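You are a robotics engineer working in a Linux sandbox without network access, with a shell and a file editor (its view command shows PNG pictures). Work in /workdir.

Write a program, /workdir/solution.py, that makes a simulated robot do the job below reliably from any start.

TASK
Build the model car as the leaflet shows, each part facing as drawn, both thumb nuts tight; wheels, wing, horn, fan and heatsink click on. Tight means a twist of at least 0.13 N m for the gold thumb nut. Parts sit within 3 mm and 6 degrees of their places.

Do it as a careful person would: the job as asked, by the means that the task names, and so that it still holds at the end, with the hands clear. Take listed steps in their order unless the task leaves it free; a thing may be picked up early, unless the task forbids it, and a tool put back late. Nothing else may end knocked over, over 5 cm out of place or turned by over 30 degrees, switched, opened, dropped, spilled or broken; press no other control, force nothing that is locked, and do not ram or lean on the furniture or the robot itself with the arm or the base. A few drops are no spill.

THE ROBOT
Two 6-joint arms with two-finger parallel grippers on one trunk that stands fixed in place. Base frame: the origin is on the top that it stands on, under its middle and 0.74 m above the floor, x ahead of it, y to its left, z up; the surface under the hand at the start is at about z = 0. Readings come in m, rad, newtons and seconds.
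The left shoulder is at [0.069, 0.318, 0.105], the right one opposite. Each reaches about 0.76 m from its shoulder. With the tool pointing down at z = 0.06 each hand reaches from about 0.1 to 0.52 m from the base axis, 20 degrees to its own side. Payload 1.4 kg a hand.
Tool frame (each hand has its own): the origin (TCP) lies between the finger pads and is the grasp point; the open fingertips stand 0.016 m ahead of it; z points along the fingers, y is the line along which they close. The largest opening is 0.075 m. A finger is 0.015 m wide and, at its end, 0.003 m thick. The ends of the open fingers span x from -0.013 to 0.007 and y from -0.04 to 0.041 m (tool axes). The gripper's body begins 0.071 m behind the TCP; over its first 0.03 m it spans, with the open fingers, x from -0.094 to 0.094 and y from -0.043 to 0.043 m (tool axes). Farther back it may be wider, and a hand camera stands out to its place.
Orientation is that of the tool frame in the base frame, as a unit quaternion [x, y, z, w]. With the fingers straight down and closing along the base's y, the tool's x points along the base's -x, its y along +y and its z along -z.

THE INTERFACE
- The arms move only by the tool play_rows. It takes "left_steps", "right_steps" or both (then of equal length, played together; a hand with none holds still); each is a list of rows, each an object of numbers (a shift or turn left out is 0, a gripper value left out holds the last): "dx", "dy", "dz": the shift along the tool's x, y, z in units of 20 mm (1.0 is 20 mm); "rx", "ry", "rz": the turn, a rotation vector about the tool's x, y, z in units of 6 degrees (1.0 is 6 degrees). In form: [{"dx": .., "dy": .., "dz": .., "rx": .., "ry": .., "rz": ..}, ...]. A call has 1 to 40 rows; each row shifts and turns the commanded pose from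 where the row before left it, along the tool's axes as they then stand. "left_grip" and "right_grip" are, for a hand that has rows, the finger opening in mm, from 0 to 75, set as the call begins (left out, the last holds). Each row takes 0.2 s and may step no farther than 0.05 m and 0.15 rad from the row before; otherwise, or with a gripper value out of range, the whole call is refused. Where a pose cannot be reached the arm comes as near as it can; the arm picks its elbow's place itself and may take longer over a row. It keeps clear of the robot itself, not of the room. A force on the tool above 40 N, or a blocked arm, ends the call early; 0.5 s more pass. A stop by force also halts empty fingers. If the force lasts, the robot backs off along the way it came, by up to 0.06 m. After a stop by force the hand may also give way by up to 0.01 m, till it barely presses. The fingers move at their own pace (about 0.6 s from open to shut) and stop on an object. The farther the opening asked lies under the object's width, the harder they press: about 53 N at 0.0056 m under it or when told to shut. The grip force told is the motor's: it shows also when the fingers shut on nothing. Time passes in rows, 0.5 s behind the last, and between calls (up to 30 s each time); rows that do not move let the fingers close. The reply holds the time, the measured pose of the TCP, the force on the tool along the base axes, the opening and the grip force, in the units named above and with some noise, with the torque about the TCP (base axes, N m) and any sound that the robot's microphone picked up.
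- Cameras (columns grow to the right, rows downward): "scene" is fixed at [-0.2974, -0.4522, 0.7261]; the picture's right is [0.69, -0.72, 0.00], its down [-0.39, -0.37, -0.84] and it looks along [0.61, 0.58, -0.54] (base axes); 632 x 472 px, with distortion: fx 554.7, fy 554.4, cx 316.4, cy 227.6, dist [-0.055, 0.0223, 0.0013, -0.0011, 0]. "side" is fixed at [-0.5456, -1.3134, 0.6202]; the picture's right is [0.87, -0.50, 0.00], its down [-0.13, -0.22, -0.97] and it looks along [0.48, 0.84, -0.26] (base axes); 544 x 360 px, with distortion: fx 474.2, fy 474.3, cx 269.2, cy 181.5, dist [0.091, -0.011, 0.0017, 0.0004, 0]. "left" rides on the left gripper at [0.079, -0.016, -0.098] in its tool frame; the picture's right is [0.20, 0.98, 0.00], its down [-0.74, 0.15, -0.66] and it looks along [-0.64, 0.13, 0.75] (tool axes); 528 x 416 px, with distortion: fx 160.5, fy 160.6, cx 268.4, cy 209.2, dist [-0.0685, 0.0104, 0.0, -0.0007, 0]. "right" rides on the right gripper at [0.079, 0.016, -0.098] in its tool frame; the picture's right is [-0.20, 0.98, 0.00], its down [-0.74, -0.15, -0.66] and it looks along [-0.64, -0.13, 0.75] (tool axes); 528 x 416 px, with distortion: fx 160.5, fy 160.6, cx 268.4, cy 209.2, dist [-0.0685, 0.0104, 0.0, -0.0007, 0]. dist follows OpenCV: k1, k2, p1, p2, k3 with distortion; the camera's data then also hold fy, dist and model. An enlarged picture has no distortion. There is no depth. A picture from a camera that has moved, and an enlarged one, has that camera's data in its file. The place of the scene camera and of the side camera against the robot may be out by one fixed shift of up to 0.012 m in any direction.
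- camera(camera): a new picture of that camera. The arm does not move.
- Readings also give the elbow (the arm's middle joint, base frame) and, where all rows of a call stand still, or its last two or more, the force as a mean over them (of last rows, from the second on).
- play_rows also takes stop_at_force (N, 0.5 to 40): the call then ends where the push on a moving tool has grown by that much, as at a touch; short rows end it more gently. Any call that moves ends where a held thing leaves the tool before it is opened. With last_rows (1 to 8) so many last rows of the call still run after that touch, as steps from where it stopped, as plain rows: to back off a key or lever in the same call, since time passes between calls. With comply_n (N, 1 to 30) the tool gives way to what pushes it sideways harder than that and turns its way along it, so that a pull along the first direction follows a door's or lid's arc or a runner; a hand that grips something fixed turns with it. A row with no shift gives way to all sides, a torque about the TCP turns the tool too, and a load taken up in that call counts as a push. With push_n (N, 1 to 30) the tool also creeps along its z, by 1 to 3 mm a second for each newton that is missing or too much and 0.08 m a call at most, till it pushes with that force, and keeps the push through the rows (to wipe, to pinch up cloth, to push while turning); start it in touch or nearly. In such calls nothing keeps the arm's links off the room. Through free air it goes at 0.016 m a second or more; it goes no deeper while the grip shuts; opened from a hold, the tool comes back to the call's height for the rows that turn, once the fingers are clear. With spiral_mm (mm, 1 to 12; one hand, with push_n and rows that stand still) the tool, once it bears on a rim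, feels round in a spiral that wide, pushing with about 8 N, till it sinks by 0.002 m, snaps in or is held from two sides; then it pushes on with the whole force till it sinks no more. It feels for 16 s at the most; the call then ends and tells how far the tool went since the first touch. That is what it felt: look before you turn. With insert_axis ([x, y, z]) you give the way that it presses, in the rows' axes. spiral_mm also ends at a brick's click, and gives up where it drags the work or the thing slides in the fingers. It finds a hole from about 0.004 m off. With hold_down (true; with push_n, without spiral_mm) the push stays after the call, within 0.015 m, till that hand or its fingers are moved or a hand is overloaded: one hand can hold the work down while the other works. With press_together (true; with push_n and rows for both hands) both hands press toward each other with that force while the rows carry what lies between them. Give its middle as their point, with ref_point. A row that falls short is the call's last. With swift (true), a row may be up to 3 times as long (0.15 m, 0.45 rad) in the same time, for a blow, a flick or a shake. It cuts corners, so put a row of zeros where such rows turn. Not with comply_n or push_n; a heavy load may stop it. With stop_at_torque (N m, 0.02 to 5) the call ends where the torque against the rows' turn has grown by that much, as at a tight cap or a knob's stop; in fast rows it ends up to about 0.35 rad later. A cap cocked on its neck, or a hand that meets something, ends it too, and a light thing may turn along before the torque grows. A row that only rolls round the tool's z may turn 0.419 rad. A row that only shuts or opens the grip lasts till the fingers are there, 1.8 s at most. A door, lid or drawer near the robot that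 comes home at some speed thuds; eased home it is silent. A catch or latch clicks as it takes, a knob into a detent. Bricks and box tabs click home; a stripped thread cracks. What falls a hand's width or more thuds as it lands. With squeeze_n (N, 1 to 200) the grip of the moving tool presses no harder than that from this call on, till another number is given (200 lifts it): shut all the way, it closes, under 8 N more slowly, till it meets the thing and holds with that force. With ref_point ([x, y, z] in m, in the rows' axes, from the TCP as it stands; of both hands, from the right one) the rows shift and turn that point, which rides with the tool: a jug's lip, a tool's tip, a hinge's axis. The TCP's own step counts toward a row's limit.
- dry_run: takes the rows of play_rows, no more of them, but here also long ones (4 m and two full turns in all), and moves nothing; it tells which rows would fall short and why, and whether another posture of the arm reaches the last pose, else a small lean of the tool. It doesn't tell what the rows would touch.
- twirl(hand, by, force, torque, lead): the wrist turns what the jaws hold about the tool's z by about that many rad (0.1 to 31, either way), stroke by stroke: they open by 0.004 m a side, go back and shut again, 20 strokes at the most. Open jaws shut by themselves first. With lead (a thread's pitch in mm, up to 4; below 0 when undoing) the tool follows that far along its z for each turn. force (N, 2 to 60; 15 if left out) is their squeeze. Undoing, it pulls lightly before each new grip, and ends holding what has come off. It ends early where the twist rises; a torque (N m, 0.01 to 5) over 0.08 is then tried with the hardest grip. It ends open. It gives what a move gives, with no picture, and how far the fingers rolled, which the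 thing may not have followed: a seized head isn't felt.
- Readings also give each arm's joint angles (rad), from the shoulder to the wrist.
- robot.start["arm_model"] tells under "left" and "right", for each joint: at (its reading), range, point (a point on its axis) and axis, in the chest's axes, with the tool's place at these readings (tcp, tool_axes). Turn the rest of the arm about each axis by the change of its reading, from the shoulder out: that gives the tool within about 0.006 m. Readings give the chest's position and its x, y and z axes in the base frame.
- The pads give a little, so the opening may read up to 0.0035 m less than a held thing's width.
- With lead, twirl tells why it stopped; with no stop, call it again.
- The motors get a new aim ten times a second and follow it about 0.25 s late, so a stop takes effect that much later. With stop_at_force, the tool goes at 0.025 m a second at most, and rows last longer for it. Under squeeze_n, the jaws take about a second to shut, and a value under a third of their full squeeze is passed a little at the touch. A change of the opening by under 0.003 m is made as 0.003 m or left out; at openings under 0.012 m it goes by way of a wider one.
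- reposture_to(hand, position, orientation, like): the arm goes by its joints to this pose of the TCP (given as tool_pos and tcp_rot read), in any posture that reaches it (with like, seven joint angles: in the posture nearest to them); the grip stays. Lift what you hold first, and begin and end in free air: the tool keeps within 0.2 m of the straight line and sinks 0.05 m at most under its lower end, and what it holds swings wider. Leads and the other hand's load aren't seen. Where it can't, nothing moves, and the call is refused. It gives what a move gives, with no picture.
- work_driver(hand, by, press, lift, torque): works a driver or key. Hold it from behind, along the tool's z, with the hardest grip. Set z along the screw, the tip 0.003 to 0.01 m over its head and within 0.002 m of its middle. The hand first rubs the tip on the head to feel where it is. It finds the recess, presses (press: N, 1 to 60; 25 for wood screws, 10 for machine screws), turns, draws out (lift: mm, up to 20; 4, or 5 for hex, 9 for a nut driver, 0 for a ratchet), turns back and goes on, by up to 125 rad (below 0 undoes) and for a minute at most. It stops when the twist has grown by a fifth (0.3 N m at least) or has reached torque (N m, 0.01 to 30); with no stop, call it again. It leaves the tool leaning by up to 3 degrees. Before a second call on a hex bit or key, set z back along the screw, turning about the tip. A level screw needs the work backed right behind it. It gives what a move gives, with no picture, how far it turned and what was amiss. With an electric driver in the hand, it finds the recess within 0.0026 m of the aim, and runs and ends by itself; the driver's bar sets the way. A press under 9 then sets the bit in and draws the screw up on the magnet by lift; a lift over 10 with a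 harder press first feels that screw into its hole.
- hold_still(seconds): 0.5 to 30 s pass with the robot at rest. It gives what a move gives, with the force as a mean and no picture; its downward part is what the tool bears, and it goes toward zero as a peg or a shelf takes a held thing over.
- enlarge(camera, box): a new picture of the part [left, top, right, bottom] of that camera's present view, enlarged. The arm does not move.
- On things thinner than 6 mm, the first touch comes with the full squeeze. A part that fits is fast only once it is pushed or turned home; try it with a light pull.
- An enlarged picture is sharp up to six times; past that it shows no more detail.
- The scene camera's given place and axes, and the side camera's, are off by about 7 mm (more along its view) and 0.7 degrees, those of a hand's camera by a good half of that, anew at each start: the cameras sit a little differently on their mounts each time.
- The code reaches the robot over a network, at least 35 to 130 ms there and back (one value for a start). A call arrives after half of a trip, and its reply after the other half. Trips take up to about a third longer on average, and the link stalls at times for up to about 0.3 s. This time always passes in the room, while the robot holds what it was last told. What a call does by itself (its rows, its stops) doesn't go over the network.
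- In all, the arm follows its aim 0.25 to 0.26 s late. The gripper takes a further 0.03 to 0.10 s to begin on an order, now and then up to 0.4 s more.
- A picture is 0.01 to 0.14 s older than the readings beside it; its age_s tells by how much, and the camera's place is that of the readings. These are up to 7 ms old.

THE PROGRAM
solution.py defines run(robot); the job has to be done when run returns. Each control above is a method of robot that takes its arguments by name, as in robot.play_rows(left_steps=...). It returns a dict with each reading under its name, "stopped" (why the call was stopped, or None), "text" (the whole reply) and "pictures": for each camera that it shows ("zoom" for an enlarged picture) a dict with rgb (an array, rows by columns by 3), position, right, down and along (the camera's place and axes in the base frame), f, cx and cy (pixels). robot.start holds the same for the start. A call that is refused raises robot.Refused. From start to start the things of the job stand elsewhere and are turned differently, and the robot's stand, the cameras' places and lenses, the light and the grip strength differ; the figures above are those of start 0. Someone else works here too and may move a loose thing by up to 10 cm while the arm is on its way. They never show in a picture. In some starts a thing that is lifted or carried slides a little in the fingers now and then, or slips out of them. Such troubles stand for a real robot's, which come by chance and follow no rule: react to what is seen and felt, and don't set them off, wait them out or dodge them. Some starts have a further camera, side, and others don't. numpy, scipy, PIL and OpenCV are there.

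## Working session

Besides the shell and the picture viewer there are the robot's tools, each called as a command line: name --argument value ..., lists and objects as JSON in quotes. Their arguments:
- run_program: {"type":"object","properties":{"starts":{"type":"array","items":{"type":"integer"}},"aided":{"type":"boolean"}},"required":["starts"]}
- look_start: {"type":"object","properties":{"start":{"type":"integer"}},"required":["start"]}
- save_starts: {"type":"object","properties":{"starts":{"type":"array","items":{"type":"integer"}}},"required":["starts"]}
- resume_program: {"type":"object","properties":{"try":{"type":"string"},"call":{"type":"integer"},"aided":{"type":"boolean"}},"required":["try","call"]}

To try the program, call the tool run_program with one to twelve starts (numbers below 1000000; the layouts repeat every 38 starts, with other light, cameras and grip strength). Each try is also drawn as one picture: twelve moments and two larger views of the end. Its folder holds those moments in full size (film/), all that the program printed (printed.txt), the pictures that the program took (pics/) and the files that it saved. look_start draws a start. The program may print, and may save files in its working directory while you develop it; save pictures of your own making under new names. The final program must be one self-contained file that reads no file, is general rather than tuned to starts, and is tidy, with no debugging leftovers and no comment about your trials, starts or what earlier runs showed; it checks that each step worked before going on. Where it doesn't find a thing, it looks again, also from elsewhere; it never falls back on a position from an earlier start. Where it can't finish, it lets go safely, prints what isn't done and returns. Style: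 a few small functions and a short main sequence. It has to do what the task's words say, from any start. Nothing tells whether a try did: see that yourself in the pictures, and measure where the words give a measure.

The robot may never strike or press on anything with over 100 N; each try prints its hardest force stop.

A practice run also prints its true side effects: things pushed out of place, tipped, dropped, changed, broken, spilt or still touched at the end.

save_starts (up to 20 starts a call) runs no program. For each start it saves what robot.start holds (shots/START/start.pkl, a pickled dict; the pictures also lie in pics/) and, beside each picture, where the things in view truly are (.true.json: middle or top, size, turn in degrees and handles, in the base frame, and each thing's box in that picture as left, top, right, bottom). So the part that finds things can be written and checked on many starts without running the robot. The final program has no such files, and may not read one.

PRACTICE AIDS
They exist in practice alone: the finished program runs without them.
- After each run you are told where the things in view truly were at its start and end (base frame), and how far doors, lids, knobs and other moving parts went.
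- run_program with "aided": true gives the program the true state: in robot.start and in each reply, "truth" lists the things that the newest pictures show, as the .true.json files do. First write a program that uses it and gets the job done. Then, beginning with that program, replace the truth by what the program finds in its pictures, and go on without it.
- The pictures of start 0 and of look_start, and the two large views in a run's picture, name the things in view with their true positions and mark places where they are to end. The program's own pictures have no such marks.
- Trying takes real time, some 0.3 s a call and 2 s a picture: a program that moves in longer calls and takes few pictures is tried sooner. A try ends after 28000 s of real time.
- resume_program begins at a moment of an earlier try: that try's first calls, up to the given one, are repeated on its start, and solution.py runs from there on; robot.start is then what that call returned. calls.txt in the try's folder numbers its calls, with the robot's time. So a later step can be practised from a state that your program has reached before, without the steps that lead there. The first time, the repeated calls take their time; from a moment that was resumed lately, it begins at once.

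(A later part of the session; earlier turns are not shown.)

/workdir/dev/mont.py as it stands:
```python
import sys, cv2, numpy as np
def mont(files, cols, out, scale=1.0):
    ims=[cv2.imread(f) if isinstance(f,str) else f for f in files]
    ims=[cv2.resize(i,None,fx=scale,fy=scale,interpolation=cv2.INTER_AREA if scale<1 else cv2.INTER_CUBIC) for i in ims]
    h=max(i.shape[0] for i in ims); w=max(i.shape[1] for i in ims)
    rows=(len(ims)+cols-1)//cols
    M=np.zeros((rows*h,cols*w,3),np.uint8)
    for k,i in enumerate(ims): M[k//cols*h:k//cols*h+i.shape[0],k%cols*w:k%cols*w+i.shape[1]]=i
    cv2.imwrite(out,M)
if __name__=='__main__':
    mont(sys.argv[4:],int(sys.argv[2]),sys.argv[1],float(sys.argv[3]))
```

View /workdir/pics/m.png

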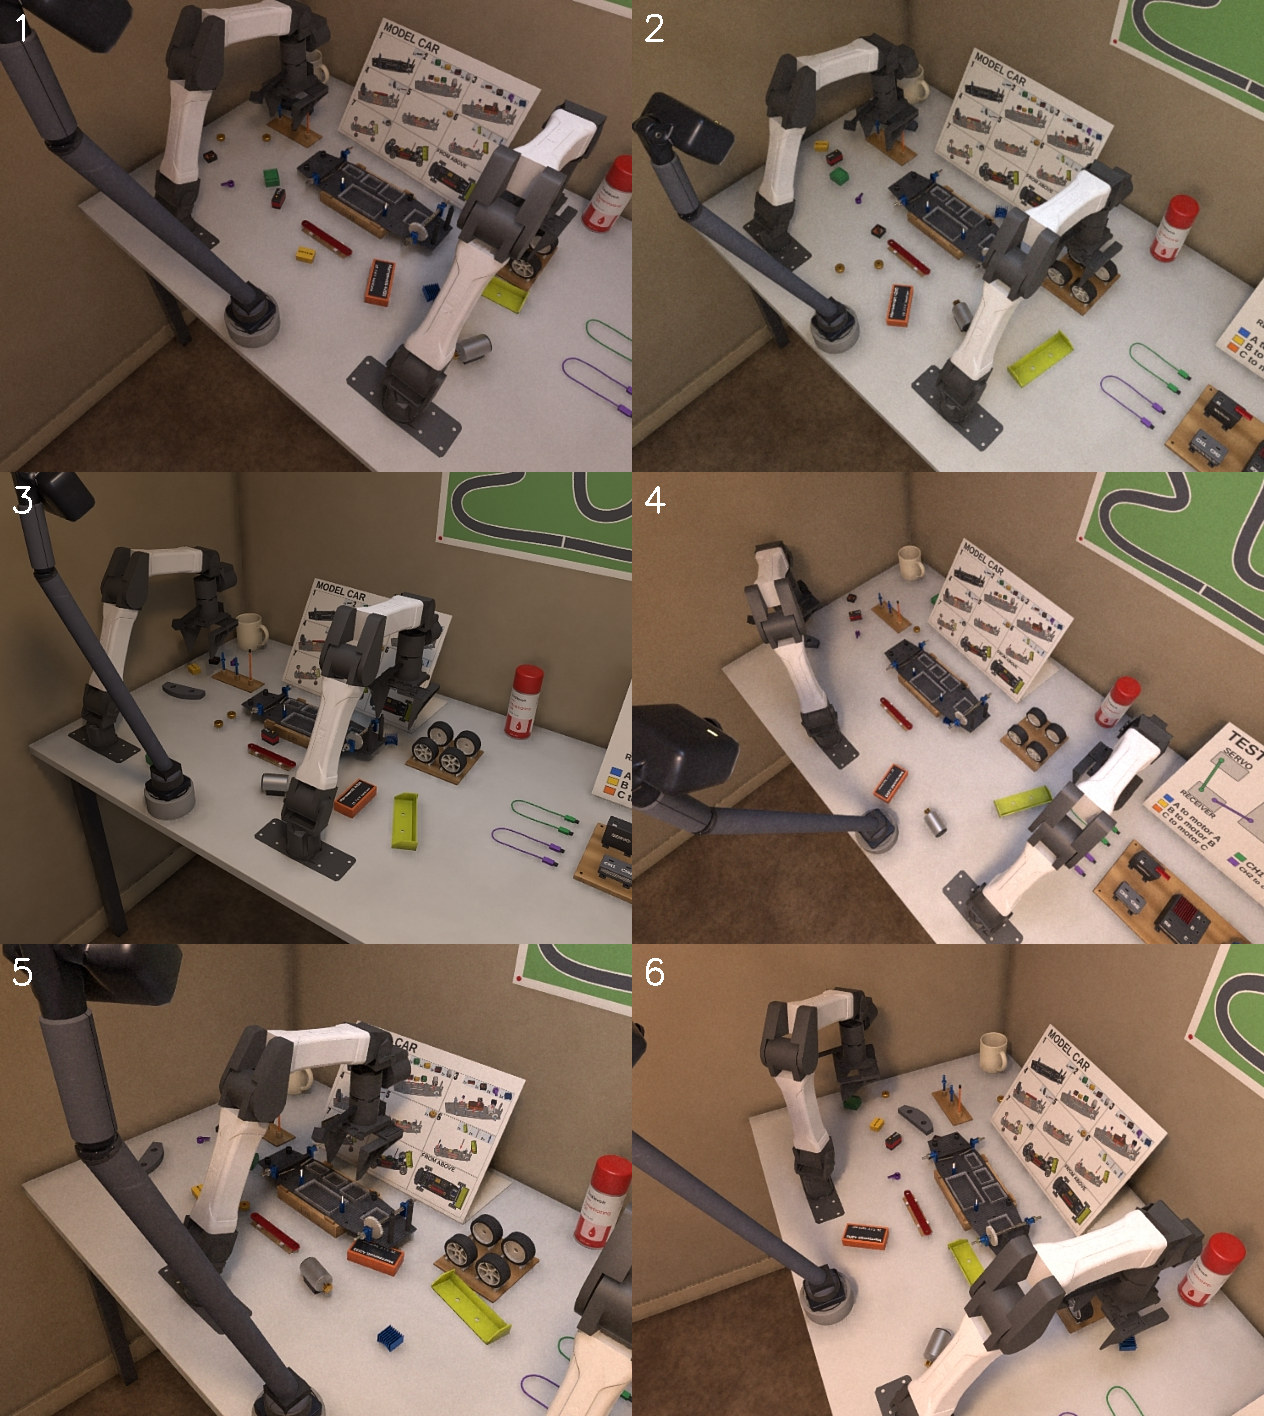

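```bash
cd /workdir; python3 - <<'E'
import json, numpy as np, collections
D=collections.defaultdict(list)
for s in range(40):
    t=json.load(open(f'shots/{s}/pics/000_scene.true.json'))['things']
    d={}
    for x in t: D[x['name']].append((s,x))
    g=lambda n:[x for x in t if x['name']==n]
    print(s,len(t),' '.join(f"{n[:6]}:{x['centre'][0]:.3f},{x['centre'][1]:.3f},{x['yaw']:.0f}" for n in ('battery strap','aerial tube','rear wing','hardcase battery','car motor','motor heatsink') for x in g(n)))
for n,v in D.items():
    c=np.array([x['centre'] for s,x in v]); print(n,len(v),c.min(0),c.max(0),set(tuple(x['size']) for s,x in v), set(x['tilt'] for s,x in v), set(k for s,x in v for k in x)-{'name','centre','size','yaw','tilt','foot_top_z','box'})
E
```

```text
0 16 batter:0.245,0.230,-90 aerial:0.474,0.487,-90 rear w:0.339,-0.066,3 hardca:0.259,0.048,-89 car mo:0.170,0.039,-103 motor :0.477,-0.203,-142
1 16 batter:0.245,0.030,-90 aerial:0.474,0.287,-90 rear w:0.366,-0.295,6 hardca:0.228,-0.127,-153 car mo:0.208,-0.336,-119 motor :0.278,-0.218,143
2 16 batter:0.245,0.030,-90 aerial:0.474,0.287,-90 rear w:0.256,-0.358,80 hardca:0.140,-0.053,38 car mo:0.214,-0.172,158 motor :0.503,-0.035,124
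3 16 batter:0.245,-0.070,-90 aerial:0.474,0.187,-90 rear w:0.232,-0.425,-63 hardca:0.230,-0.308,-1 car mo:0.164,-0.159,29 motor :0.466,-0.259,-58
4 16 batter:0.245,0.230,-90 aerial:0.474,0.487,-90 rear w:0.321,-0.192,-117 hardca:0.103,0.076,-163 car mo:0.117,-0.075,170 motor :0.345,0.110,-72
5 16 batter:0.245,0.330,-90 aerial:0.474,0.587,-90 rear w:0.365,-0.039,-14 hardca:0.336,0.150,109 car mo:0.214,0.172,-11 motor :0.217,0.007,89
6 16 batter:0.245,0.130,-90 aerial:0.474,0.387,-90 rear w:0.294,-0.056,180 hardca:0.117,0.114,148 car mo:0.153,-0.189,-46 motor :0.491,-0.321,-113
7 16 batter:0.245,0.030,-90 aerial:0.474,0.287,-90 rear w:0.287,-0.202,-109 hardca:0.140,-0.144,-130 car mo:0.147,0.077,-7
8 16 batter:0.245,0.380,-90 aerial:0.474,0.637,-90 rear w:0.448,0.216,178 hardca:0.167,0.178,-168 car mo:0.178,0.063,83 motor :0.219,0.274,-77
9 16 batter:0.245,0.280,-90 aerial:0.474,0.537,-90 rear w:0.353,0.047,172 hardca:0.128,0.099,-69 car mo:0.284,-0.120,75 motor :0.387,-0.130,-29
10 16 batter:0.245,0.430,-90 aerial:0.474,0.687,-90 rear w:0.267,0.081,138 hardca:0.287,0.275,-31 car mo:0.140,0.040,103 motor :0.181,0.239,168
11 16 batter:0.245,0.230,-90 aerial:0.474,0.487,-90 rear w:0.204,-0.168,138 hardca:0.142,0.130,77 car mo:0.308,-0.015,-70 motor :0.153,-0.036,82
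12 16 batter:0.145,0.380,-90 aerial:0.374,0.637,-90 rear w:0.217,0.170,163 hardca:0.342,0.216,53 car mo:0.123,0.162,94 motor :0.077,0.076,13
13 16 batter:0.245,0.280,-90 aerial:0.474,0.537,-90 rear w:0.267,0.006,75 hardca:0.135,0.166,-175 car mo:0.191,-0.083,-110 motor :0.474,-0.166,66
14 16 batter:0.245,-0.070,-90 aerial:0.474,0.187,-90 rear w:0.163,-0.459,158 hardca:0.278,-0.217,-75 car mo:0.120,-0.149,150 motor :0.699,-0.392,-178
15 16 batter:0.245,0.030,-90 aerial:0.474,0.287,-90 rear w:0.349,-0.344,-174 hardca:0.156,-0.001,176 car mo:0.610,-0.233,-15 motor :0.281,-0.104,-128
16 16 batter:0.245,0.130,-90 aerial:0.474,0.387,-90 rear w:0.256,-0.189,-8 hardca:0.188,-0.003,26 car mo:0.116,-0.129,-81 motor :0.403,-0.295,123
17 16 batter:0.245,0.280,-90 aerial:0.474,0.537,-90 rear w:0.371,-0.075,4 hardca:0.227,-0.073,143 car mo:0.115,0.070,44 motor :0.586,-0.110,-6
18 16 batter:0.245,0.030,-90 aerial:0.474,0.287,-90 rear w:0.325,-0.308,6 hardca:0.236,0.222,-44 car mo:0.163,-0.131,84 motor :0.060,-0.140,-161
19 16 batter:0.245,-0.070,-90 aerial:0.474,0.187,-90 rear w:0.155,-0.430,166 hardca:0.131,-0.003,-148 car mo:0.334,-0.436,5 motor :0.216,-0.284,-31
20 16 batter:0.245,0.280,-90 aerial:0.474,0.537,-90 rear w:0.266,-0.021,123 hardca:0.189,0.166,-178 car mo:0.105,-0.077,-141 motor :0.382,-0.132,31
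21 16 batter:0.245,-0.070,-90 aerial:0.474,0.187,-90 rear w:0.319,-0.403,7 hardca:0.148,-0.088,-175 car mo:0.220,-0.328,-87
22 16 batter:0.245,0.330,-90 aerial:0.474,0.587,-90 rear w:0.304,-0.083,-169 hardca:0.109,0.151,-128 car mo:0.242,0.052,-45 motor :0.206,-0.062,-172
23 16 batter:0.245,0.030,-90 aerial:0.474,0.287,-90 rear w:0.262,-0.352,74 hardca:0.172,-0.121,-116 car mo:0.163,-0.239,-109 motor :0.551,-0.409,-138
24 16 batter:0.242,0.029,-92 aerial:0.474,0.287,-90 rear w:0.309,-0.246,-77 hardca:0.120,-0.022,-58 car mo:0.215,-0.412,-151 motor :0.598,-0.215,74
25 16 batter:0.245,0.230,-90 aerial:0.474,0.487,-90 rear w:0.125,-0.119,-102 hardca:0.171,0.127,20 car mo:0.103,0.002,-119 motor :0.270,0.096,72
26 16 batter:0.145,0.330,-90 aerial:0.374,0.587,-90 rear w:0.256,0.047,-17 hardca:0.169,0.159,-89 car mo:0.156,-0.056,-163 motor :0.238,-0.115,-71
27 16 batter:0.195,0.329,-87 aerial:0.424,0.587,-90 rear w:0.177,-0.021,-53 hardca:0.127,0.154,-19 car mo:0.504,-0.127,100 motor :0.222,0.215,-36
28 16 batter:0.245,0.230,-90 aerial:0.474,0.487,-90 rear w:0.288,-0.150,77 hardca:0.192,0.140,-83 car mo:0.126,-0.068,172 motor :0.290,0.135,-157
29 16 batter:0.245,0.230,-90 aerial:0.474,0.487,-90 rear w:0.434,-0.245,87 hardca:0.367,0.034,11 car mo:0.256,0.073,89 motor :0.115,-0.070,-48
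30 16 batter:0.245,-0.070,-90 aerial:0.474,0.187,-90 rear w:0.287,-0.373,62 hardca:0.099,-0.104,137 car mo:0.235,-0.205,104 motor :0.452,-0.223,158
31 16 batter:0.245,-0.070,-90 aerial:0.474,0.187,-90 rear w:0.321,-0.372,143 hardca:0.168,-0.184,3 car mo:0.214,-0.386,-2 motor :0.176,-0.309,-66
32 16 batter:0.195,0.380,-90 aerial:0.424,0.637,-90 rear w:0.142,0.097,41 hardca:0.166,0.228,-32 car mo:0.467,-0.067,97 motor :0.136,0.395,-88
33 16 batter:0.195,-0.020,-90 aerial:0.424,0.237,-90 rear w:0.241,-0.444,-132 hardca:0.106,-0.015,61 car mo:0.076,-0.127,34 motor :0.317,-0.157,-89
34 16 batter:0.245,0.230,-90 aerial:0.474,0.487,-90 rear w:0.257,-0.047,158 hardca:0.081,-0.111,-2 car mo:0.149,0.181,146
35 16 batter:0.245,0.130,-90 aerial:0.474,0.387,-90 rear w:0.175,0.098,-8 hardca:0.192,0.237,-180 car mo:0.302,-0.286,-119 motor :0.288,-0.133,95
36 16 batter:0.245,0.030,-90 aerial:0.474,0.287,-90 rear w:0.603,-0.339,-3 hardca:0.140,-0.051,90 car mo:0.323,-0.274,156 motor :0.358,-0.139,134
37 16 batter:0.245,0.030,-90 aerial:0.474,0.287,-90 rear w:0.327,-0.390,174 hardca:0.193,-0.096,-18 car mo:0.228,-0.216,132 motor :0.502,-0.396,-30
38 16 batter:0.245,0.230,-90 aerial:0.474,0.487,-90 rear w:0.339,-0.066,3 hardca:0.259,0.048,-89 car mo:0.170,0.039,-103 motor :0.477,-0.203,-142
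39 16 batter:0.245,0.030,-90 aerial:0.474,0.287,-90 rear w:0.366,-0.295,6 hardca:0.228,-0.127,-153 car mo:0.208,-0.336,-119 motor :0.278,-0.218,143
car motor 40 [ 0.076 -0.436  0.022] [0.61  0.181 0.022] {(0.036, 0.068, 0.044)} {0} set()
steering servo 39 [ 0.037 -0.21   0.017] [0.589 0.698 0.017] {(0.04, 0.02, 0.034)} {0} set()
yellow receiver 39 [-0.01   0.033  0.009] [0.586 0.83  0.009] {(0.036, 0.026, 0.017)} {0} set()
green speed controller 40 [0.011 0.092 0.012] [0.637 0.877 0.012] {(0.04, 0.034, 0.024)} {0} set()
hardcase battery 40 [ 0.081 -0.308  0.012] [0.367 0.275 0.012] {(0.094, 0.046, 0.024)} {0} set()
battery strap 40 [ 0.145 -0.07   0.012] [0.245 0.43  0.012] {(0.138, 0.017, 0.004)} {0} set()
front bumper 39 [0.075 0.115 0.008] [0.577 0.836 0.008] {(0.043, 0.124, 0.015)} {0} set()
body post 79 [0.375 0.24  0.04 ] [0.475 0.79  0.04 ] {(0.013, 0.013, 0.07)} {0} set()
aerial tube 40 [0.374 0.187 0.061] [0.474 0.687 0.061] {(0.006, 0.006, 0.112)} {3} set()
motor heatsink 37 [ 0.06  -0.409  0.009] [0.699 0.395 0.009] {(0.03, 0.03, 0.017)} {0} set()
steering horn 35 [ 0.089 -0.202  0.006] [0.548 0.762 0.006] {(0.016, 0.032, 0.011)} {0} set()
cooling fan 36 [ 0.054 -0.023  0.006] [0.557 0.794 0.006] {(0.028, 0.028, 0.012)} {0} set()
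gold thumb nut 73 [-0.028 -0.21   0.007] [0.645 0.82  0.007] {(0.022, 0.022, 0.014)} {0} set()
rear wing 40 [ 0.125 -0.459  0.011] [0.603 0.216 0.011] {(0.049, 0.145, 0.022)} {0} set()
car wheel 23 [ 0.34  -0.361  0.034] [0.52  0.139 0.034] {(0.058, 0.058, 0.025)} {90} set()
```

```bash
cd /workdir; python3 - <<'E'
import json, numpy as np, collections, cv2, glob
for c in ('left','right','side'):
    t=json.load(open(f'shots/0/pics/000_{c}.true.json'))
    print(c,[x['name'] for x in t['things']])
L={}
for s in range(38):
    seen={}
    for f in glob.glob(f'shots/{s}/pics/*.true.json'):
        for x in json.load(open(f))['things']:
            seen[(x['name'],tuple(x['centre']))]=x
    L[s]=list(seen.values())
    w=[(x['centre'],x['yaw']) for x in L[s] if x['name']=='car wheel']
    st=[x for x in L[s] if x['name']=='aerial tube'][0]['centre']
    far=[]
    for x in L[s]:
        c=x['centre']; r=[np.hypot(c[0]-.06,c[1]-y) for y in (.3,-.3)]
        if min(r)>0.47 or min(r)<0.15: far.append(f"{x['name'].split()[-1]}:{min(r):.2f}")
    print(s,len(L[s]),'shift',round(st[0]-.474,3),round(st[1]-.487,3),[(round(c[0]-st[0]+.474,3),round(c[1]-st[1]+.487,3),y) for c,y in w],far)
json.dump(L,open('dev/layouts.json','w'))
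print(set(x['name'] for s in L for x in L[s]))
E
```

```text
left ['car motor', 'steering servo', 'yellow receiver', 'green speed controller', 'hardcase battery', 'battery strap', 'front bumper', 'body post', 'body post', 'aerial tube', 'motor heatsink', 'steering horn', 'cooling fan', 'gold thumb nut', 'gold thumb nut', 'rear wing']
right ['car motor', 'steering servo', 'yellow receiver', 'green speed controller', 'hardcase battery', 'battery strap', 'front bumper', 'body post', 'body post', 'aerial tube', 'motor heatsink', 'steering horn', 'cooling fan', 'gold thumb nut', 'gold thumb nut', 'rear wing']
side ['car motor', 'steering servo', 'yellow receiver', 'green speed controller', 'hardcase battery', 'battery strap', 'front bumper', 'body post', 'body post', 'aerial tube', 'motor heatsink', 'steering horn', 'cooling fan', 'gold thumb nut', 'gold thumb nut', 'rear wing']
0 16 shift 0.0 0.0 [] ['receiver:0.12', 'post:0.51', 'post:0.48', 'fan:0.55', 'nut:0.08']
1 16 shift 0.0 -0.2 [] ['bumper:0.51']
2 16 shift 0.0 -0.2 [] ['bumper:0.51', 'heatsink:0.52']
3 16 shift 0.0 -0.3 [] ['horn:0.49']
4 16 shift 0.0 0.0 [(0.44, -0.061, -90.0), (0.52, -0.061, -90.0)] ['controller:0.60', 'post:0.51', 'post:0.48', 'fan:0.54', 'wheel:0.52']
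5 16 shift 0.0 0.1 [(0.44, -0.061, -90.0)] ['post:0.57', 'post:0.54', 'tube:0.50', 'horn:0.49', 'fan:0.53']
6 16 shift 0.0 -0.1 [(0.44, -0.061, -90.0)] ['motor:0.14', 'nut:0.56']
7 16 shift 0.0 -0.2 [(0.44, -0.061, -90.0)] ['bumper:0.14', 'fan:0.48', 'nut:0.49']
8 16 shift 0.0 0.15 [] ['receiver:0.63', 'controller:0.13', 'bumper:0.59', 'post:0.60', 'post:0.57', 'tube:0.53', 'nut:0.53']
9 16 shift 0.0 0.05 [] ['receiver:0.62', 'bumper:0.58', 'post:0.54', 'post:0.51', 'tube:0.48', 'horn:0.49']
10 16 shift 0.0 0.2 [(0.44, -0.061, -90.0)] ['receiver:0.74', 'controller:0.69', 'post:0.64', 'post:0.60', 'tube:0.57', 'heatsink:0.14', 'fan:0.58', 'nut:0.64']
11 16 shift 0.0 0.0 [] ['servo:0.14', 'post:0.51', 'post:0.48', 'fan:0.56']
12 16 shift -0.1 0.15 [(0.44, -0.061, -90.0)] ['strap:0.12', 'bumper:0.52', 'post:0.54', 'post:0.50', 'nut:0.15']
13 16 shift 0.0 0.05 [(0.44, -0.061, -90.0), (0.52, -0.061, -90.0)] ['post:0.54', 'post:0.51', 'tube:0.48', 'wheel:0.48', 'wheel:0.54']
14 16 shift 0.0 -0.3 [(0.44, -0.061, -90.0)] ['controller:0.55', 'heatsink:0.65', 'nut:0.53']
15 16 shift 0.0 -0.2 [] ['motor:0.55', 'bumper:0.51', 'nut:0.14']
16 16 shift 0.0 -0.1 [] ['controller:0.55', 'nut:0.13']
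17 16 shift 0.0 0.05 [] ['servo:0.66', 'bumper:0.52', 'post:0.54', 'post:0.51', 'tube:0.48', 'heatsink:0.56']
18 16 shift 0.0 -0.2 [(0.44, -0.061, -90.0)] ['horn:0.11']
19 16 shift 0.0 -0.3 [(0.44, -0.061, -90.0)] ['controller:0.57']
20 16 shift 0.0 0.05 [] ['servo:0.13', 'receiver:0.15', 'controller:0.14', 'post:0.54', 'post:0.51', 'tube:0.48', 'nut:0.64']
21 16 shift 0.0 -0.3 [(0.44, -0.061, -90.0)] ['bumper:0.48', 'horn:0.14']
22 16 shift 0.0 0.1 [(0.44, -0.061, -90.0)] ['servo:0.12', 'receiver:0.49', 'controller:0.50', 'bumper:0.64', 'post:0.57', 'post:0.54', 'tube:0.50']
23 16 shift 0.0 -0.2 [] ['motor:0.12', 'controller:0.54', 'bumper:0.13', 'heatsink:0.50']
24 16 shift 0.0 -0.2 [] ['controller:0.50', 'heatsink:0.54', 'nut:0.11']
25 16 shift 0.0 0.0 [] ['post:0.51', 'post:0.48', 'fan:0.63', 'nut:0.55']
26 16 shift -0.1 0.1 [(0.44, -0.061, -90.0)] ['controller:0.57', 'strap:0.09', 'post:0.50']
27 16 shift -0.05 0.1 [(0.44, -0.061, -90.0)] ['motor:0.48', 'strap:0.14', 'bumper:0.52', 'post:0.53', 'post:0.50']
28 16 shift 0.0 0.0 [(0.44, -0.061, -90.0)] ['servo:0.12', 'post:0.51', 'post:0.48']
29 16 shift 0.0 0.0 [] ['servo:0.57', 'bumper:0.60', 'post:0.51', 'post:0.48', 'nut:0.55']
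30 16 shift 0.0 -0.3 [(0.44, -0.061, -90.0)] []
31 16 shift 0.0 -0.3 [] ['receiver:0.53', 'controller:0.14', 'heatsink:0.12']
32 16 shift -0.05 0.15 [] ['battery:0.13', 'post:0.57', 'post:0.53', 'tube:0.50', 'heatsink:0.12', 'nut:0.57']
33 16 shift -0.05 -0.25 [(0.44, -0.061, -90.0)] ['nut:0.14']
34 16 shift 0.0 0.0 [(0.44, -0.061, -90.0)] ['motor:0.15', 'post:0.51', 'post:0.48', 'nut:0.11']
35 16 shift 0.0 -0.1 [(0.44, -0.061, -90.0)] ['controller:0.52', 'battery:0.15', 'fan:0.50']
36 16 shift 0.0 -0.2 [] ['fan:0.12', 'wing:0.54']
37 16 shift 0.0 -0.2 [(0.44, -0.061, -90.0), (0.52, -0.061, -90.0)] ['receiver:0.14']
{'aerial tube', 'battery strap', 'motor heatsink', 'body post', 'front bumper', 'steering horn', 'car wheel', 'hardcase battery', 'car motor', 'green speed controller', 'gold thumb nut', 'rear wing', 'cooling fan', 'yellow receiver', 'steering servo'}
```

```bash
cd /workdir; cat > solution.py <<'E'
import numpy as np, time, os, sys
from scipy.spatial.transform import Rotation as Rot
def run(robot):
    print(os.getcwd(), os.cpu_count(), os.path.exists('/workdir/dev'), sys.version)
    def show(tag,r,h='right'):
        print(tag, r['time_s'], r[h+'_tool_pos'], np.round(np.degrees((Rot.from_quat(r[h+'_tcp_rot'])*Rot.from_quat([0,1,0,0]).inv()).as_rotvec()),2), r[h+'_contact_force'], r[h+'_ft_torque'], r[h+'_width'], r['stopped'], list(r['pictures']) if 'pictures' in r else None)
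    show('start',robot.start)
    t=time.time()
    r=robot.play_rows(right_steps=[{'dz':-1}]*4); show('up80',r); print(r['text']); print(r.keys(), time.time()-t)
    for k in range(3):
        r=robot.play_rows(right_steps=[{}]); show('zero',r)
    for k in range(8):
        r=robot.play_rows(right_steps=[{'dx':0.05}]); show('dx1',r)
    for k in range(8):
        r=robot.play_rows(right_steps=[{'dx':-0.05}]); show('dx-1',r)
    for k in range(8):
        r=robot.play_rows(right_steps=[{'dy':0.05}]); show('dy1',r)
    for k in range(8):
        r=robot.play_rows(right_steps=[{'dy':-0.05}]); show('dy-1',r)
    for k in range(8):
        r=robot.play_rows(right_steps=[{'dz':0.05}]); show('dz1',r)
    for k in range(8):
        r=robot.play_rows(right_steps=[{'dz':-0.05}]); show('dz-1',r)
    print(time.time()-t)
    r=robot.hold_still(seconds=2); show('hold',r)
    r=robot.dry_run(right_steps=[{'dx':-10}]); print(r['text'], r.keys())
    r=robot.play_rows(right_steps=[{}],right_grip=20); show('grip',r)
    t=time.time()
    r=robot.camera(camera='right'); print(r['text'], r.keys(),time.time()-t)
    r=robot.enlarge(camera='right',box=[200,130,330,232]); print(r['text'], r.keys(),time.time()-t)
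    r=robot.play_rows(right_steps=[{}],right_grip=0); show('grip',r)
    r=robot.camera(camera='right')
    r=robot.enlarge(camera='right',box=[200,130,330,232])
    r=robot.enlarge(camera='right',box=[240,170,280,200]); print(r['text'])
E
```

```text
(no output)
```

run_program --starts '[0]'

```text
start 0: the program ran to its end; ended at 45 s after 61 calls; force stops 0; side effects: none; picture: runs/004_start0/film.png
truly, at the start (base frame, m): car motor middle [0.17, 0.039, 0.022], turned -103.0 degrees; steering servo middle [0.493, 0.254, 0.017], turned -130.0 degrees; yellow receiver middle [0.176, 0.287, 0.009], turned 139.0 degrees; green speed controller middle [0.3, 0.454, 0.012], turned -92.0 degrees; hardcase battery middle [0.259, 0.048, 0.012], turned -89.0 degrees; battery strap middle [0.245, 0.23, 0.012], turned -90.0 degrees; front bumper middle [0.075, 0.486, 0.008], turned 56.0 degrees; body post middle [0.475, 0.59, 0.04], turned -90.0 degrees; body post middle [0.475, 0.54, 0.04], turned -90.0 degrees; aerial tube middle [0.474, 0.487, 0.061], turned -90.0 degrees; motor heatsink middle [0.477, -0.203, 0.009], turned -142.0 degrees; steering horn middle [0.474, 0.4, 0.006], turned 89.0 degrees; cooling fan middle [0.543, 0.563, 0.006], turned 17.0 degrees; gold thumb nut middle [0.123, 0.357, 0.007], turned -25.0 degrees; gold thumb nut middle [0.409, 0.444, 0.007], turned -63.0 degrees; rear wing middle [0.339, -0.066, 0.011], turned 3.0 degrees
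truly, at the end (base frame, m): car motor middle [0.17, 0.039, 0.022], turned -103.0 degrees; steering servo middle [0.493, 0.254, 0.017], turned -130.0 degrees; yellow receiver middle [0.176, 0.287, 0.009], turned 139.0 degrees; green speed controller middle [0.3, 0.454, 0.012], turned -92.0 degrees; hardcase battery middle [0.259, 0.048, 0.012], turned -89.0 degrees; battery strap middle [0.245, 0.23, 0.012], turned -90.0 degrees; front bumper middle [0.075, 0.486, 0.008], turned 56.0 degrees; body post middle [0.475, 0.59, 0.04], turned -90.0 degrees; body post middle [0.475, 0.54, 0.04], turned -90.0 degrees; aerial tube middle [0.474, 0.487, 0.061], turned -90.0 degrees; motor heatsink middle [0.477, -0.203, 0.009], turned -142.0 degrees; steering horn middle [0.474, 0.4, 0.006], turned 89.0 degrees; cooling fan middle [0.543, 0.563, 0.006], turned 17.0 degrees; gold thumb nut middle [0.123, 0.357, 0.007], turned -25.0 degrees; gold thumb nut middle [0.409, 0.444, 0.007], turned -63.0 degrees; rear wing middle [0.339, -0.066, 0.011], turned 3.0 degrees
2, 0.1415] [ 0.46  1.95 -0.23] [1.8, 0.2, 0.9] [0.0, 0.02, 0.03] 0.075 None []
dz1 30.3 [0.3988, -0.2957, 0.1413] [ 0.46  1.83 -0.11] [0.6, 0.6, 0.5] [-0.01, 0.03, 0.0] 0.075 None []
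dz1 31.1 [0.3987, -0.2955, 0.1413] [ 0.46  1.83 -0.11] [0.5, 1.1, 0.5] [-0.04, 0.02, -0.01] 0.075 None []
dz1 31.9 [0.3989, -0.2956, 0.14] [ 0.46  1.83 -0.11] [0.1, 0.0, -0.3] [-0.02, 0.09, -0.04] 0.075 None []
dz1 32.6 [0.3986, -0.2957, 0.1386] [ 0.46  1.95 -0.11] [2.5, 0.5, 1.8] [-0.01, 0.07, 0.0] 0.075 None []
dz1 33.4 [0.3985, -0.2946, 0.1367] [0.46 1.95 0.  ] [4.6, 1.1, 2.5] [0.01, 0.01, 0.01] 0.075 None []
dz1 34.2 [0.3989, -0.2956, 0.1352] [ 0.46  2.06 -0.11] [1.5, -0.5, 0.5] [0.0, 0.03, -0.03] 0.075 None []
dz-1 35.0 [0.3987, -0.2956, 0.1353] [ 0.46  2.06 -0.11] [-0.3, 1.1, -0.2] [0.02, -0.01, -0.06] 0.075 None []
dz-1 35.7 [0.3986, -0.2953, 0.1354] [ 0.46  2.06 -0.11] [0.3, -0.5, 0.0] [0.02, 0.02, 0.01] 0.075 None []
dz-1 36.5 [0.3989, -0.2957, 0.1365] [ 0.34  1.95 -0.11] [-1.3, -0.8, -0.2] [0.01, 0.0, 0.0] 0.075 None []
dz-1 37.2 [0.3986, -0.296, 0.138] [ 0.34  1.95 -0.23] [-0.5, 0.2, -3.0] [0.01, -0.09, 0.01] 0.075 None []
dz-1 38.0 [0.3997, -0.2956, 0.1377] [ 0.46  1.83 -0.11] [-1.1, -0.8, -1.0] [0.0, -0.08, 0.01] 0.075 None []
dz-1 38.8 [0.3997, -0.2956, 0.1401] [ 0.46  1.72 -0.11] [-0.8, 0.2, -0.9] [-0.01, -0.03, 0.0] 0.075 None []
dz-1 39.5 [0.4004, -0.2954, 0.1421] [ 0.46  1.49 -0.11] [-1.1, 0.6, 0.1] [-0.02, -0.07, -0.06] 0.075 None []
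dz-1 40.3 [0.4001, -0.2956, 0.1435] [ 0.46  1.49 -0.11] [-2.0, 0.0, -1.5] [0.01, -0.05, -0.03] 0.075 None []
26.11982011795044
hold 42.9 [0.4003, -0.2955, 0.1435] [ 0.46  1.49 -0.11] [-1.6, 0.5, -0.8] [0.04, -0.02, -0.02] 0.075 None []
right hand would fall short: row 1 (row 1: joint 4 at its end (1 is at the shoulder); short by 0.196 m and 0.0 rad; no clear posture reaches the last pose from here; it does with the tool turned by [0.0, -0.524, 0.0] rad about the base axes) dict_keys(['stopped', 'text', 'right hand would fall short', 'pictures'])
grip 43.9 [0.4005, -0.2952, 0.1431] [ 0.34  1.38 -0.11] [-2.5, -0.2, -0.7] [-0.04, 0.04, 0.0] 0.0205 None []
taken dict_keys(['stopped', 'text', 'taken', 'pictures']) 0.7769429683685303
3.95 times; it has an f, cx and cy of its own dict_keys(['stopped', 'text', '3.95 times; it has an f, cx and cy of its own', 'pictures']) 1.2137367725372314
grip 45.0 [0.4, -0.2957, 0.143] [ 0.34  1.49 -0.11] [1.3, -0.2, 0.1] [0.01, -0.01, -0.03] 0.0 None []
13.14 times; it has an f, cx and cy of its own
```

```bash
cd /workdir; cat runs/$(ls runs | tail -1)/printed.txt; ls runs/$(ls runs | tail -1)/pics
```

```text
/workdir/runs/004_start0 2 True 3.13.15 (main, Aug  5 2026, 12:25:43) [GCC 15.3.0]
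start 0.0 [0.3981, -0.2964, 0.1195] [ 0.46  1.83 -0.11] [1.1, 0.2, 0.5] [0.01, 0.02, 0.01] 0.075 None ['scene', 'right', 'left', 'side']
up80 1.0 [0.3987, -0.296, 0.1449] [ 0.34  1.26 -0.11] [-3.2, -0.3, -1.2] [0.01, -0.1, 0.01] 0.075 None []
time_s: 1.0
left_tool_pos: [0.1866, 0.6291, 0.0959]
left_tcp_rot: [-0.001, 1.0, 0.009, -0.003]
left_contact_force: [0.7, -0.2, -0.1]
left_ft_torque: [0.0, -0.01, 0.02]
left_width: 0.075
left_grasp_force: 0.1
left_joint angles: [-1.086, 0.374, 0.0, 1.497, 1.26, 1.585, -1.084]
left_elbow: [0.114, 0.4032, 0.351]
right_tool_pos: [0.3987, -0.296, 0.1449]
right_tcp_rot: [0.001, 1.0, 0.003, -0.011]
right_contact_force: [-3.2, -0.3, -1.2]
right_ft_torque: [0.01, -0.1, 0.01]
right_width: 0.075
right_grasp_force: 0.2
right_joint angles: [0.007, 0.471, 0.0, 1.166, 1.529, 1.564, 0.009]
right_elbow: [0.2, -0.299, 0.34]
right hand out of reach, approached as far as the arm can: row 2 (row 2: joint 4 at its end (1 is at the shoulder); short by 0.016 m and 0.0 rad)
right joints allow a turn about the tool's z of: [2.094, -2.094]
chest position: [0.0001, 0.0001, 0.1049]
chest axes: [[1.0, 0.0, 0.0], [0.0, 1.0, 0.0], [0.0, 0.0, 1.0]]
dict_keys(['stopped', 'text', 'time_s', 'left_tool_pos', 'left_tcp_rot', 'left_contact_force', 'left_ft_torque', 'left_width', 'left_grasp_force', 'left_joint angles', 'left_elbow', 'right_tool_pos', 'right_tcp_rot', 'right_contact_force', 'right_ft_torque', 'right_width', 'right_grasp_force', 'right_joint angles', 'right_elbow', 'right hand out of reach, approached as far as the arm can', "right joints allow a turn about the tool's z of", 'chest position', 'chest axes', 'pictures']) 0.8156585693359375
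zero 1.7 [0.3988, -0.296, 0.1449] [ 0.34  1.26 -0.11] [-2.5, -0.2, -1.7] [0.04, -0.05, -0.01] 0.075 None []
zero 2.5 [0.3988, -0.296, 0.1449] [ 0.34  1.26 -0.11] [-2.5, -0.6, -1.0] [0.01, -0.02, 0.01] 0.075 None []
zero 3.3 [0.3988, -0.296, 0.145] [ 0.34  1.26 -0.11] [-2.4, 1.5, -1.3] [-0.02, -0.03, 0.01] 0.075 None []
dx1 4.0 [0.3989, -0.2958, 0.145] [ 0.46  1.26 -0.11] [0.3, -0.6, -0.1] [-0.02, -0.06, -0.03] 0.075 None []
dx1 4.8 [0.3987, -0.2965, 0.1451] [ 0.34  1.26 -0.23] [3.6, 0.9, 1.7] [-0.04, -0.03, -0.01] 0.075 None []
dx1 5.6 [0.3968, -0.2958, 0.1429] [ 0.34  1.83 -0.11] [3.3, -1.2, 1.5] [0.0, 0.03, -0.01] 0.075 None []
dx1 6.3 [0.3959, -0.2959, 0.1426] [ 0.34  1.95 -0.11] [1.7, -0.4, 0.7] [-0.02, 0.02, 0.0] 0.075 None []
dx1 7.1 [0.3947, -0.296, 0.1421] [ 0.34  2.18 -0.11] [1.2, 0.5, -0.6] [-0.01, 0.02, -0.01] 0.075 None []
dx1 7.9 [0.3935, -0.296, 0.1426] [ 0.34  2.18 -0.11] [2.6, 0.4, 0.6] [0.02, 0.06, -0.02] 0.075 None []
dx1 8.6 [0.3923, -0.2969, 0.1423] [ 0.46  2.18 -0.23] [8.7, -0.2, 3.9] [-0.02, 0.09, 0.01] 0.075 None []
dx1 9.6 [0.391, -0.2963, 0.1426] [ 0.34  2.29 -0.11] [2.0, 1.2, 0.6] [0.01, 0.05, -0.01] 0.075 None []
dx-1 10.4 [0.3912, -0.2955, 0.1426] [0.34 2.29 0.  ] [-2.6, -0.2, -1.9] [-0.04, 0.02, -0.01] 0.075 None []
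dx-1 11.2 [0.3929, -0.2957, 0.1441] [ 0.34  1.95 -0.11] [-1.7, 0.1, -0.6] [0.0, 0.0, 0.02] 0.075 None []
dx-1 11.9 [0.3931, -0.2957, 0.1441] [ 0.34  1.95 -0.11] [-1.4, 0.6, 0.2] [-0.02, -0.02, -0.03] 0.075 None []
dx-1 12.7 [0.3934, -0.295, 0.1436] [0.34 1.95 0.  ] [-5.9, -1.0, -1.7] [-0.02, 0.01, 0.04] 0.075 None []
dx-1 13.4 [0.395, -0.2962, 0.1434] [ 0.34  1.83 -0.11] [-2.4, -0.3, -0.4] [-0.03, -0.03, -0.01] 0.075 None []
dx-1 14.2 [0.3952, -0.2962, 0.1433] [ 0.34  1.83 -0.11] [-2.8, 0.2, -0.9] [-0.01, 0.0, 0.02] 0.075 None []
dx-1 15.0 [0.3978, -0.296, 0.144] [ 0.46  1.6  -0.11] [-1.6, 0.3, -1.4] [-0.03, -0.04, 0.0] 0.075 None []
dx-1 15.8 [0.3998, -0.2966, 0.1439] [ 0.46  1.49 -0.23] [-1.9, 0.2, 1.0] [0.01, 0.1, -0.02] 0.075 None []
dy1 16.5 [0.3991, -0.2949, 0.1445] [0.46 1.49 0.  ] [1.0, -0.3, 1.1] [-0.03, 0.0, 0.03] 0.075 None []
dy1 17.3 [0.3997, -0.2951, 0.1439] [0.46 1.49 0.  ] [-2.1, -0.1, -1.3] [0.03, -0.03, 0.02] 0.075 None []
dy1 18.1 [0.4002, -0.2947, 0.144] [0.34 1.38 0.  ] [5.8, 0.0, 2.7] [-0.01, 0.06, 0.02] 0.075 None []
dy1 18.8 [0.3999, -0.2928, 0.1437] [ 0.46  1.49 -0.11] [-1.6, -0.7, -1.4] [-0.03, -0.03, 0.06] 0.075 None []
dy1 19.6 [0.3996, -0.292, 0.1439] [ 0.46  1.6  -0.11] [-2.2, -1.1, -1.2] [0.02, -0.04, -0.02] 0.075 None []
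dy1 20.4 [0.3998, -0.2921, 0.1439] [ 0.34  1.49 -0.11] [-0.2, -0.4, -0.6] [0.0, -0.02, 0.02] 0.075 None []
dy1 21.1 [0.3996, -0.2904, 0.1439] [ 0.34  1.49 -0.11] [0.8, 0.2, -0.1] [0.02, -0.01, 0.02] 0.075 None []
dy1 21.9 [0.3994, -0.2893, 0.144] [ 0.46  1.6  -0.11] [-0.5, -0.1, -1.2] [0.01, 0.0, 0.03] 0.075 None []
dy-1 22.7 [0.3996, -0.2897, 0.1442] [ 0.46  1.49 -0.11] [-2.1, 0.6, -0.6] [-0.04, -0.02, 0.04] 0.075 None []
dy-1 23.4 [0.4, -0.2902, 0.1442] [ 0.34  1.38 -0.23] [0.9, -0.3, -0.1] [-0.01, 0.0, 0.0] 0.075 None []
dy-1 24.2 [0.3999, -0.2904, 0.1442] [ 0.34  1.49 -0.23] [0.7, 0.5, 0.1] [0.01, 0.04, -0.03] 0.075 None []
dy-1 25.0 [0.3999, -0.2912, 0.1442] [ 0.34  1.49 -0.23] [-0.5, 0.7, 0.7] [0.0, -0.04, 0.03] 0.075 None []
dy-1 25.7 [0.4001, -0.2922, 0.1443] [ 0.34  1.49 -0.23] [-0.1, -0.2, 1.4] [0.0, -0.03, -0.04] 0.075 None []
dy-1 26.5 [0.4, -0.2923, 0.1442] [ 0.34  1.49 -0.23] [-2.4, 0.2, -1.0] [0.02, -0.02, -0.02] 0.075 None []
dy-1 27.3 [0.4, -0.2934, 0.1443] [ 0.34  1.49 -0.23] [0.8, 0.3, 0.6] [-0.01, -0.01, -0.02] 0.075 None []
dy-1 28.0 [0.3998, -0.2945, 0.1442] [ 0.34  1.49 -0.23] [1.3, 0.5, -0.5] [0.05, -0.01, -0.05] 0.075 None []
dz1 28.8 [0.3995, -0.2958, 0.1434] [ 0.46  1.6  -0.23] [1.1, -0.2, 1.4] [-0.02, 0.04, -0.03] 0.075 None []
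dz1 29.6 [0.3983, -0.2952, 0.1415] [ 0.46  1.95 -0.23] [1.8, 0.2, 0.9] [0.0, 0.02, 0.03] 0.075 None []
dz1 30.3 [0.3988, -0.2957, 0.1413] [ 0.46  1.83 -0.11] [0.6, 0.6, 0.5] [-0.01, 0.03, 0.0] 0.075 None []
dz1 31.1 [0.3987, -0.2955, 0.1413] [ 0.46  1.83 -0.11] [0.5, 1.1, 0.5] [-0.04, 0.02, -0.01] 0.075 None []
dz1 31.9 [0.3989, -0.2956, 0.14] [ 0.46  1.83 -0.11] [0.1, 0.0, -0.3] [-0.02, 0.09, -0.04] 0.075 None []
dz1 32.6 [0.3986, -0.2957, 0.1386] [ 0.46  1.95 -0.11] [2.5, 0.5, 1.8] [-0.01, 0.07, 0.0] 0.075 None []
dz1 33.4 [0.3985, -0.2946, 0.1367] [0.46 1.95 0.  ] [4.6, 1.1, 2.5] [0.01, 0.01, 0.01] 0.075 None []
dz1 34.2 [0.3989, -0.2956, 0.1352] [ 0.46  2.06 -0.11] [1.5, -0.5, 0.5] [0.0, 0.03, -0.03] 0.075 None []
dz-1 35.0 [0.3987, -0.2956, 0.1353] [ 0.46  2.06 -0.11] [-0.3, 1.1, -0.2] [0.02, -0.01, -0.06] 0.075 None []
dz-1 35.7 [0.3986, -0.2953, 0.1354] [ 0.46  2.06 -0.11] [0.3, -0.5, 0.0] [0.02, 0.02, 0.01] 0.075 None []
dz-1 36.5 [0.3989, -0.2957, 0.1365] [ 0.34  1.95 -0.11] [-1.3, -0.8, -0.2] [0.01, 0.0, 0.0] 0.075 None []
dz-1 37.2 [0.3986, -0.296, 0.138] [ 0.34  1.95 -0.23] [-0.5, 0.2, -3.0] [0.01, -0.09, 0.01] 0.075 None []
dz-1 38.0 [0.3997, -0.2956, 0.1377] [ 0.46  1.83 -0.11] [-1.1, -0.8, -1.0] [0.0, -0.08, 0.01] 0.075 None []
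dz-1 38.8 [0.3997, -0.2956, 0.1401] [ 0.46  1.72 -0.11] [-0.8, 0.2, -0.9] [-0.01, -0.03, 0.0] 0.075 None []
dz-1 39.5 [0.4004, -0.2954, 0.1421] [ 0.46  1.49 -0.11] [-1.1, 0.6, 0.1] [-0.02, -0.07, -0.06] 0.075 None []
dz-1 40.3 [0.4001, -0.2956, 0.1435] [ 0.46  1.49 -0.11] [-2.0, 0.0, -1.5] [0.01, -0.05, -0.03] 0.075 None []
26.11982011795044
hold 42.9 [0.4003, -0.2955, 0.1435] [ 0.46  1.49 -0.11] [-1.6, 0.5, -0.8] [0.04, -0.02, -0.02] 0.075 None []
right hand would fall short: row 1 (row 1: joint 4 at its end (1 is at the shoulder); short by 0.196 m and 0.0 rad; no clear posture reaches the last pose from here; it does with the tool turned by [0.0, -0.524, 0.0] rad about the base axes) dict_keys(['stopped', 'text', 'right hand would fall short', 'pictures'])
grip 43.9 [0.4005, -0.2952, 0.1431] [ 0.34  1.38 -0.11] [-2.5, -0.2, -0.7] [-0.04, 0.04, 0.0] 0.0205 None []
taken dict_keys(['stopped', 'text', 'taken', 'pictures']) 0.7769429683685303
3.95 times; it has an f, cx and cy of its own dict_keys(['stopped', 'text', '3.95 times; it has an f, cx and cy of its own', 'pictures']) 1.2137367725372314
grip 45.0 [0.4, -0.2957, 0.143] [ 0.34  1.49 -0.11] [1.3, -0.2, 0.1] [0.01, -0.01, -0.03] 0.0 None []
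13.14 times; it has an f, cx and cy of its own
000_left.json
000_left.png
000_right.json
000_right.png
000_scene.json
000_scene.png
000_side.json
000_side.png
064_right.json
064_right.png
065_zoom.json
065_zoom.png
067_right.json
067_right.png
068_zoom.json
068_zoom.png
069_zoom.json
069_zoom.png
```

```bash
cd /workdir; python3 dev/mont.py pics/m.png 2 1.0 runs/004_start0/pics/06{4_right,5_zoom,7_right,8_zoom}.png; cat runs/004_start0/pics/06{4_right,5_zoom,9_zoom}.json
```

```text
{"position": [0.324, -0.28, 0.2446], "right": [0.2057, 0.9786, 0.0008], "down": [0.7545, -0.1592, 0.6366], "along": [0.6231, -0.1303, -0.7711], "f": 160.5, "cx": 268.4, "cy": 209.2, "fy": 160.6, "dist": [-0.0685, 0.0104, 0.0, -0.0007, 0], "model": "radial", "age_s": 0.135}{"position": [0.3239, -0.2799, 0.2446], "right": [0.2056, 0.9786, 0.0007], "down": [0.7546, -0.159, 0.6366], "along": [0.6231, -0.1303, -0.7712], "f": 634.3, "cx": 277.7, "cy": 324.3, "age_s": 0.128}{"position": [0.3236, -0.2805, 0.2446], "right": [0.2064, 0.9785, -0.0012], "down": [0.7558, -0.1586, 0.6354], "along": [0.6215, -0.1321, -0.7722], "f": 2108.6, "cx": 374.8, "cy": 528.0, "age_s": 0.141}
```

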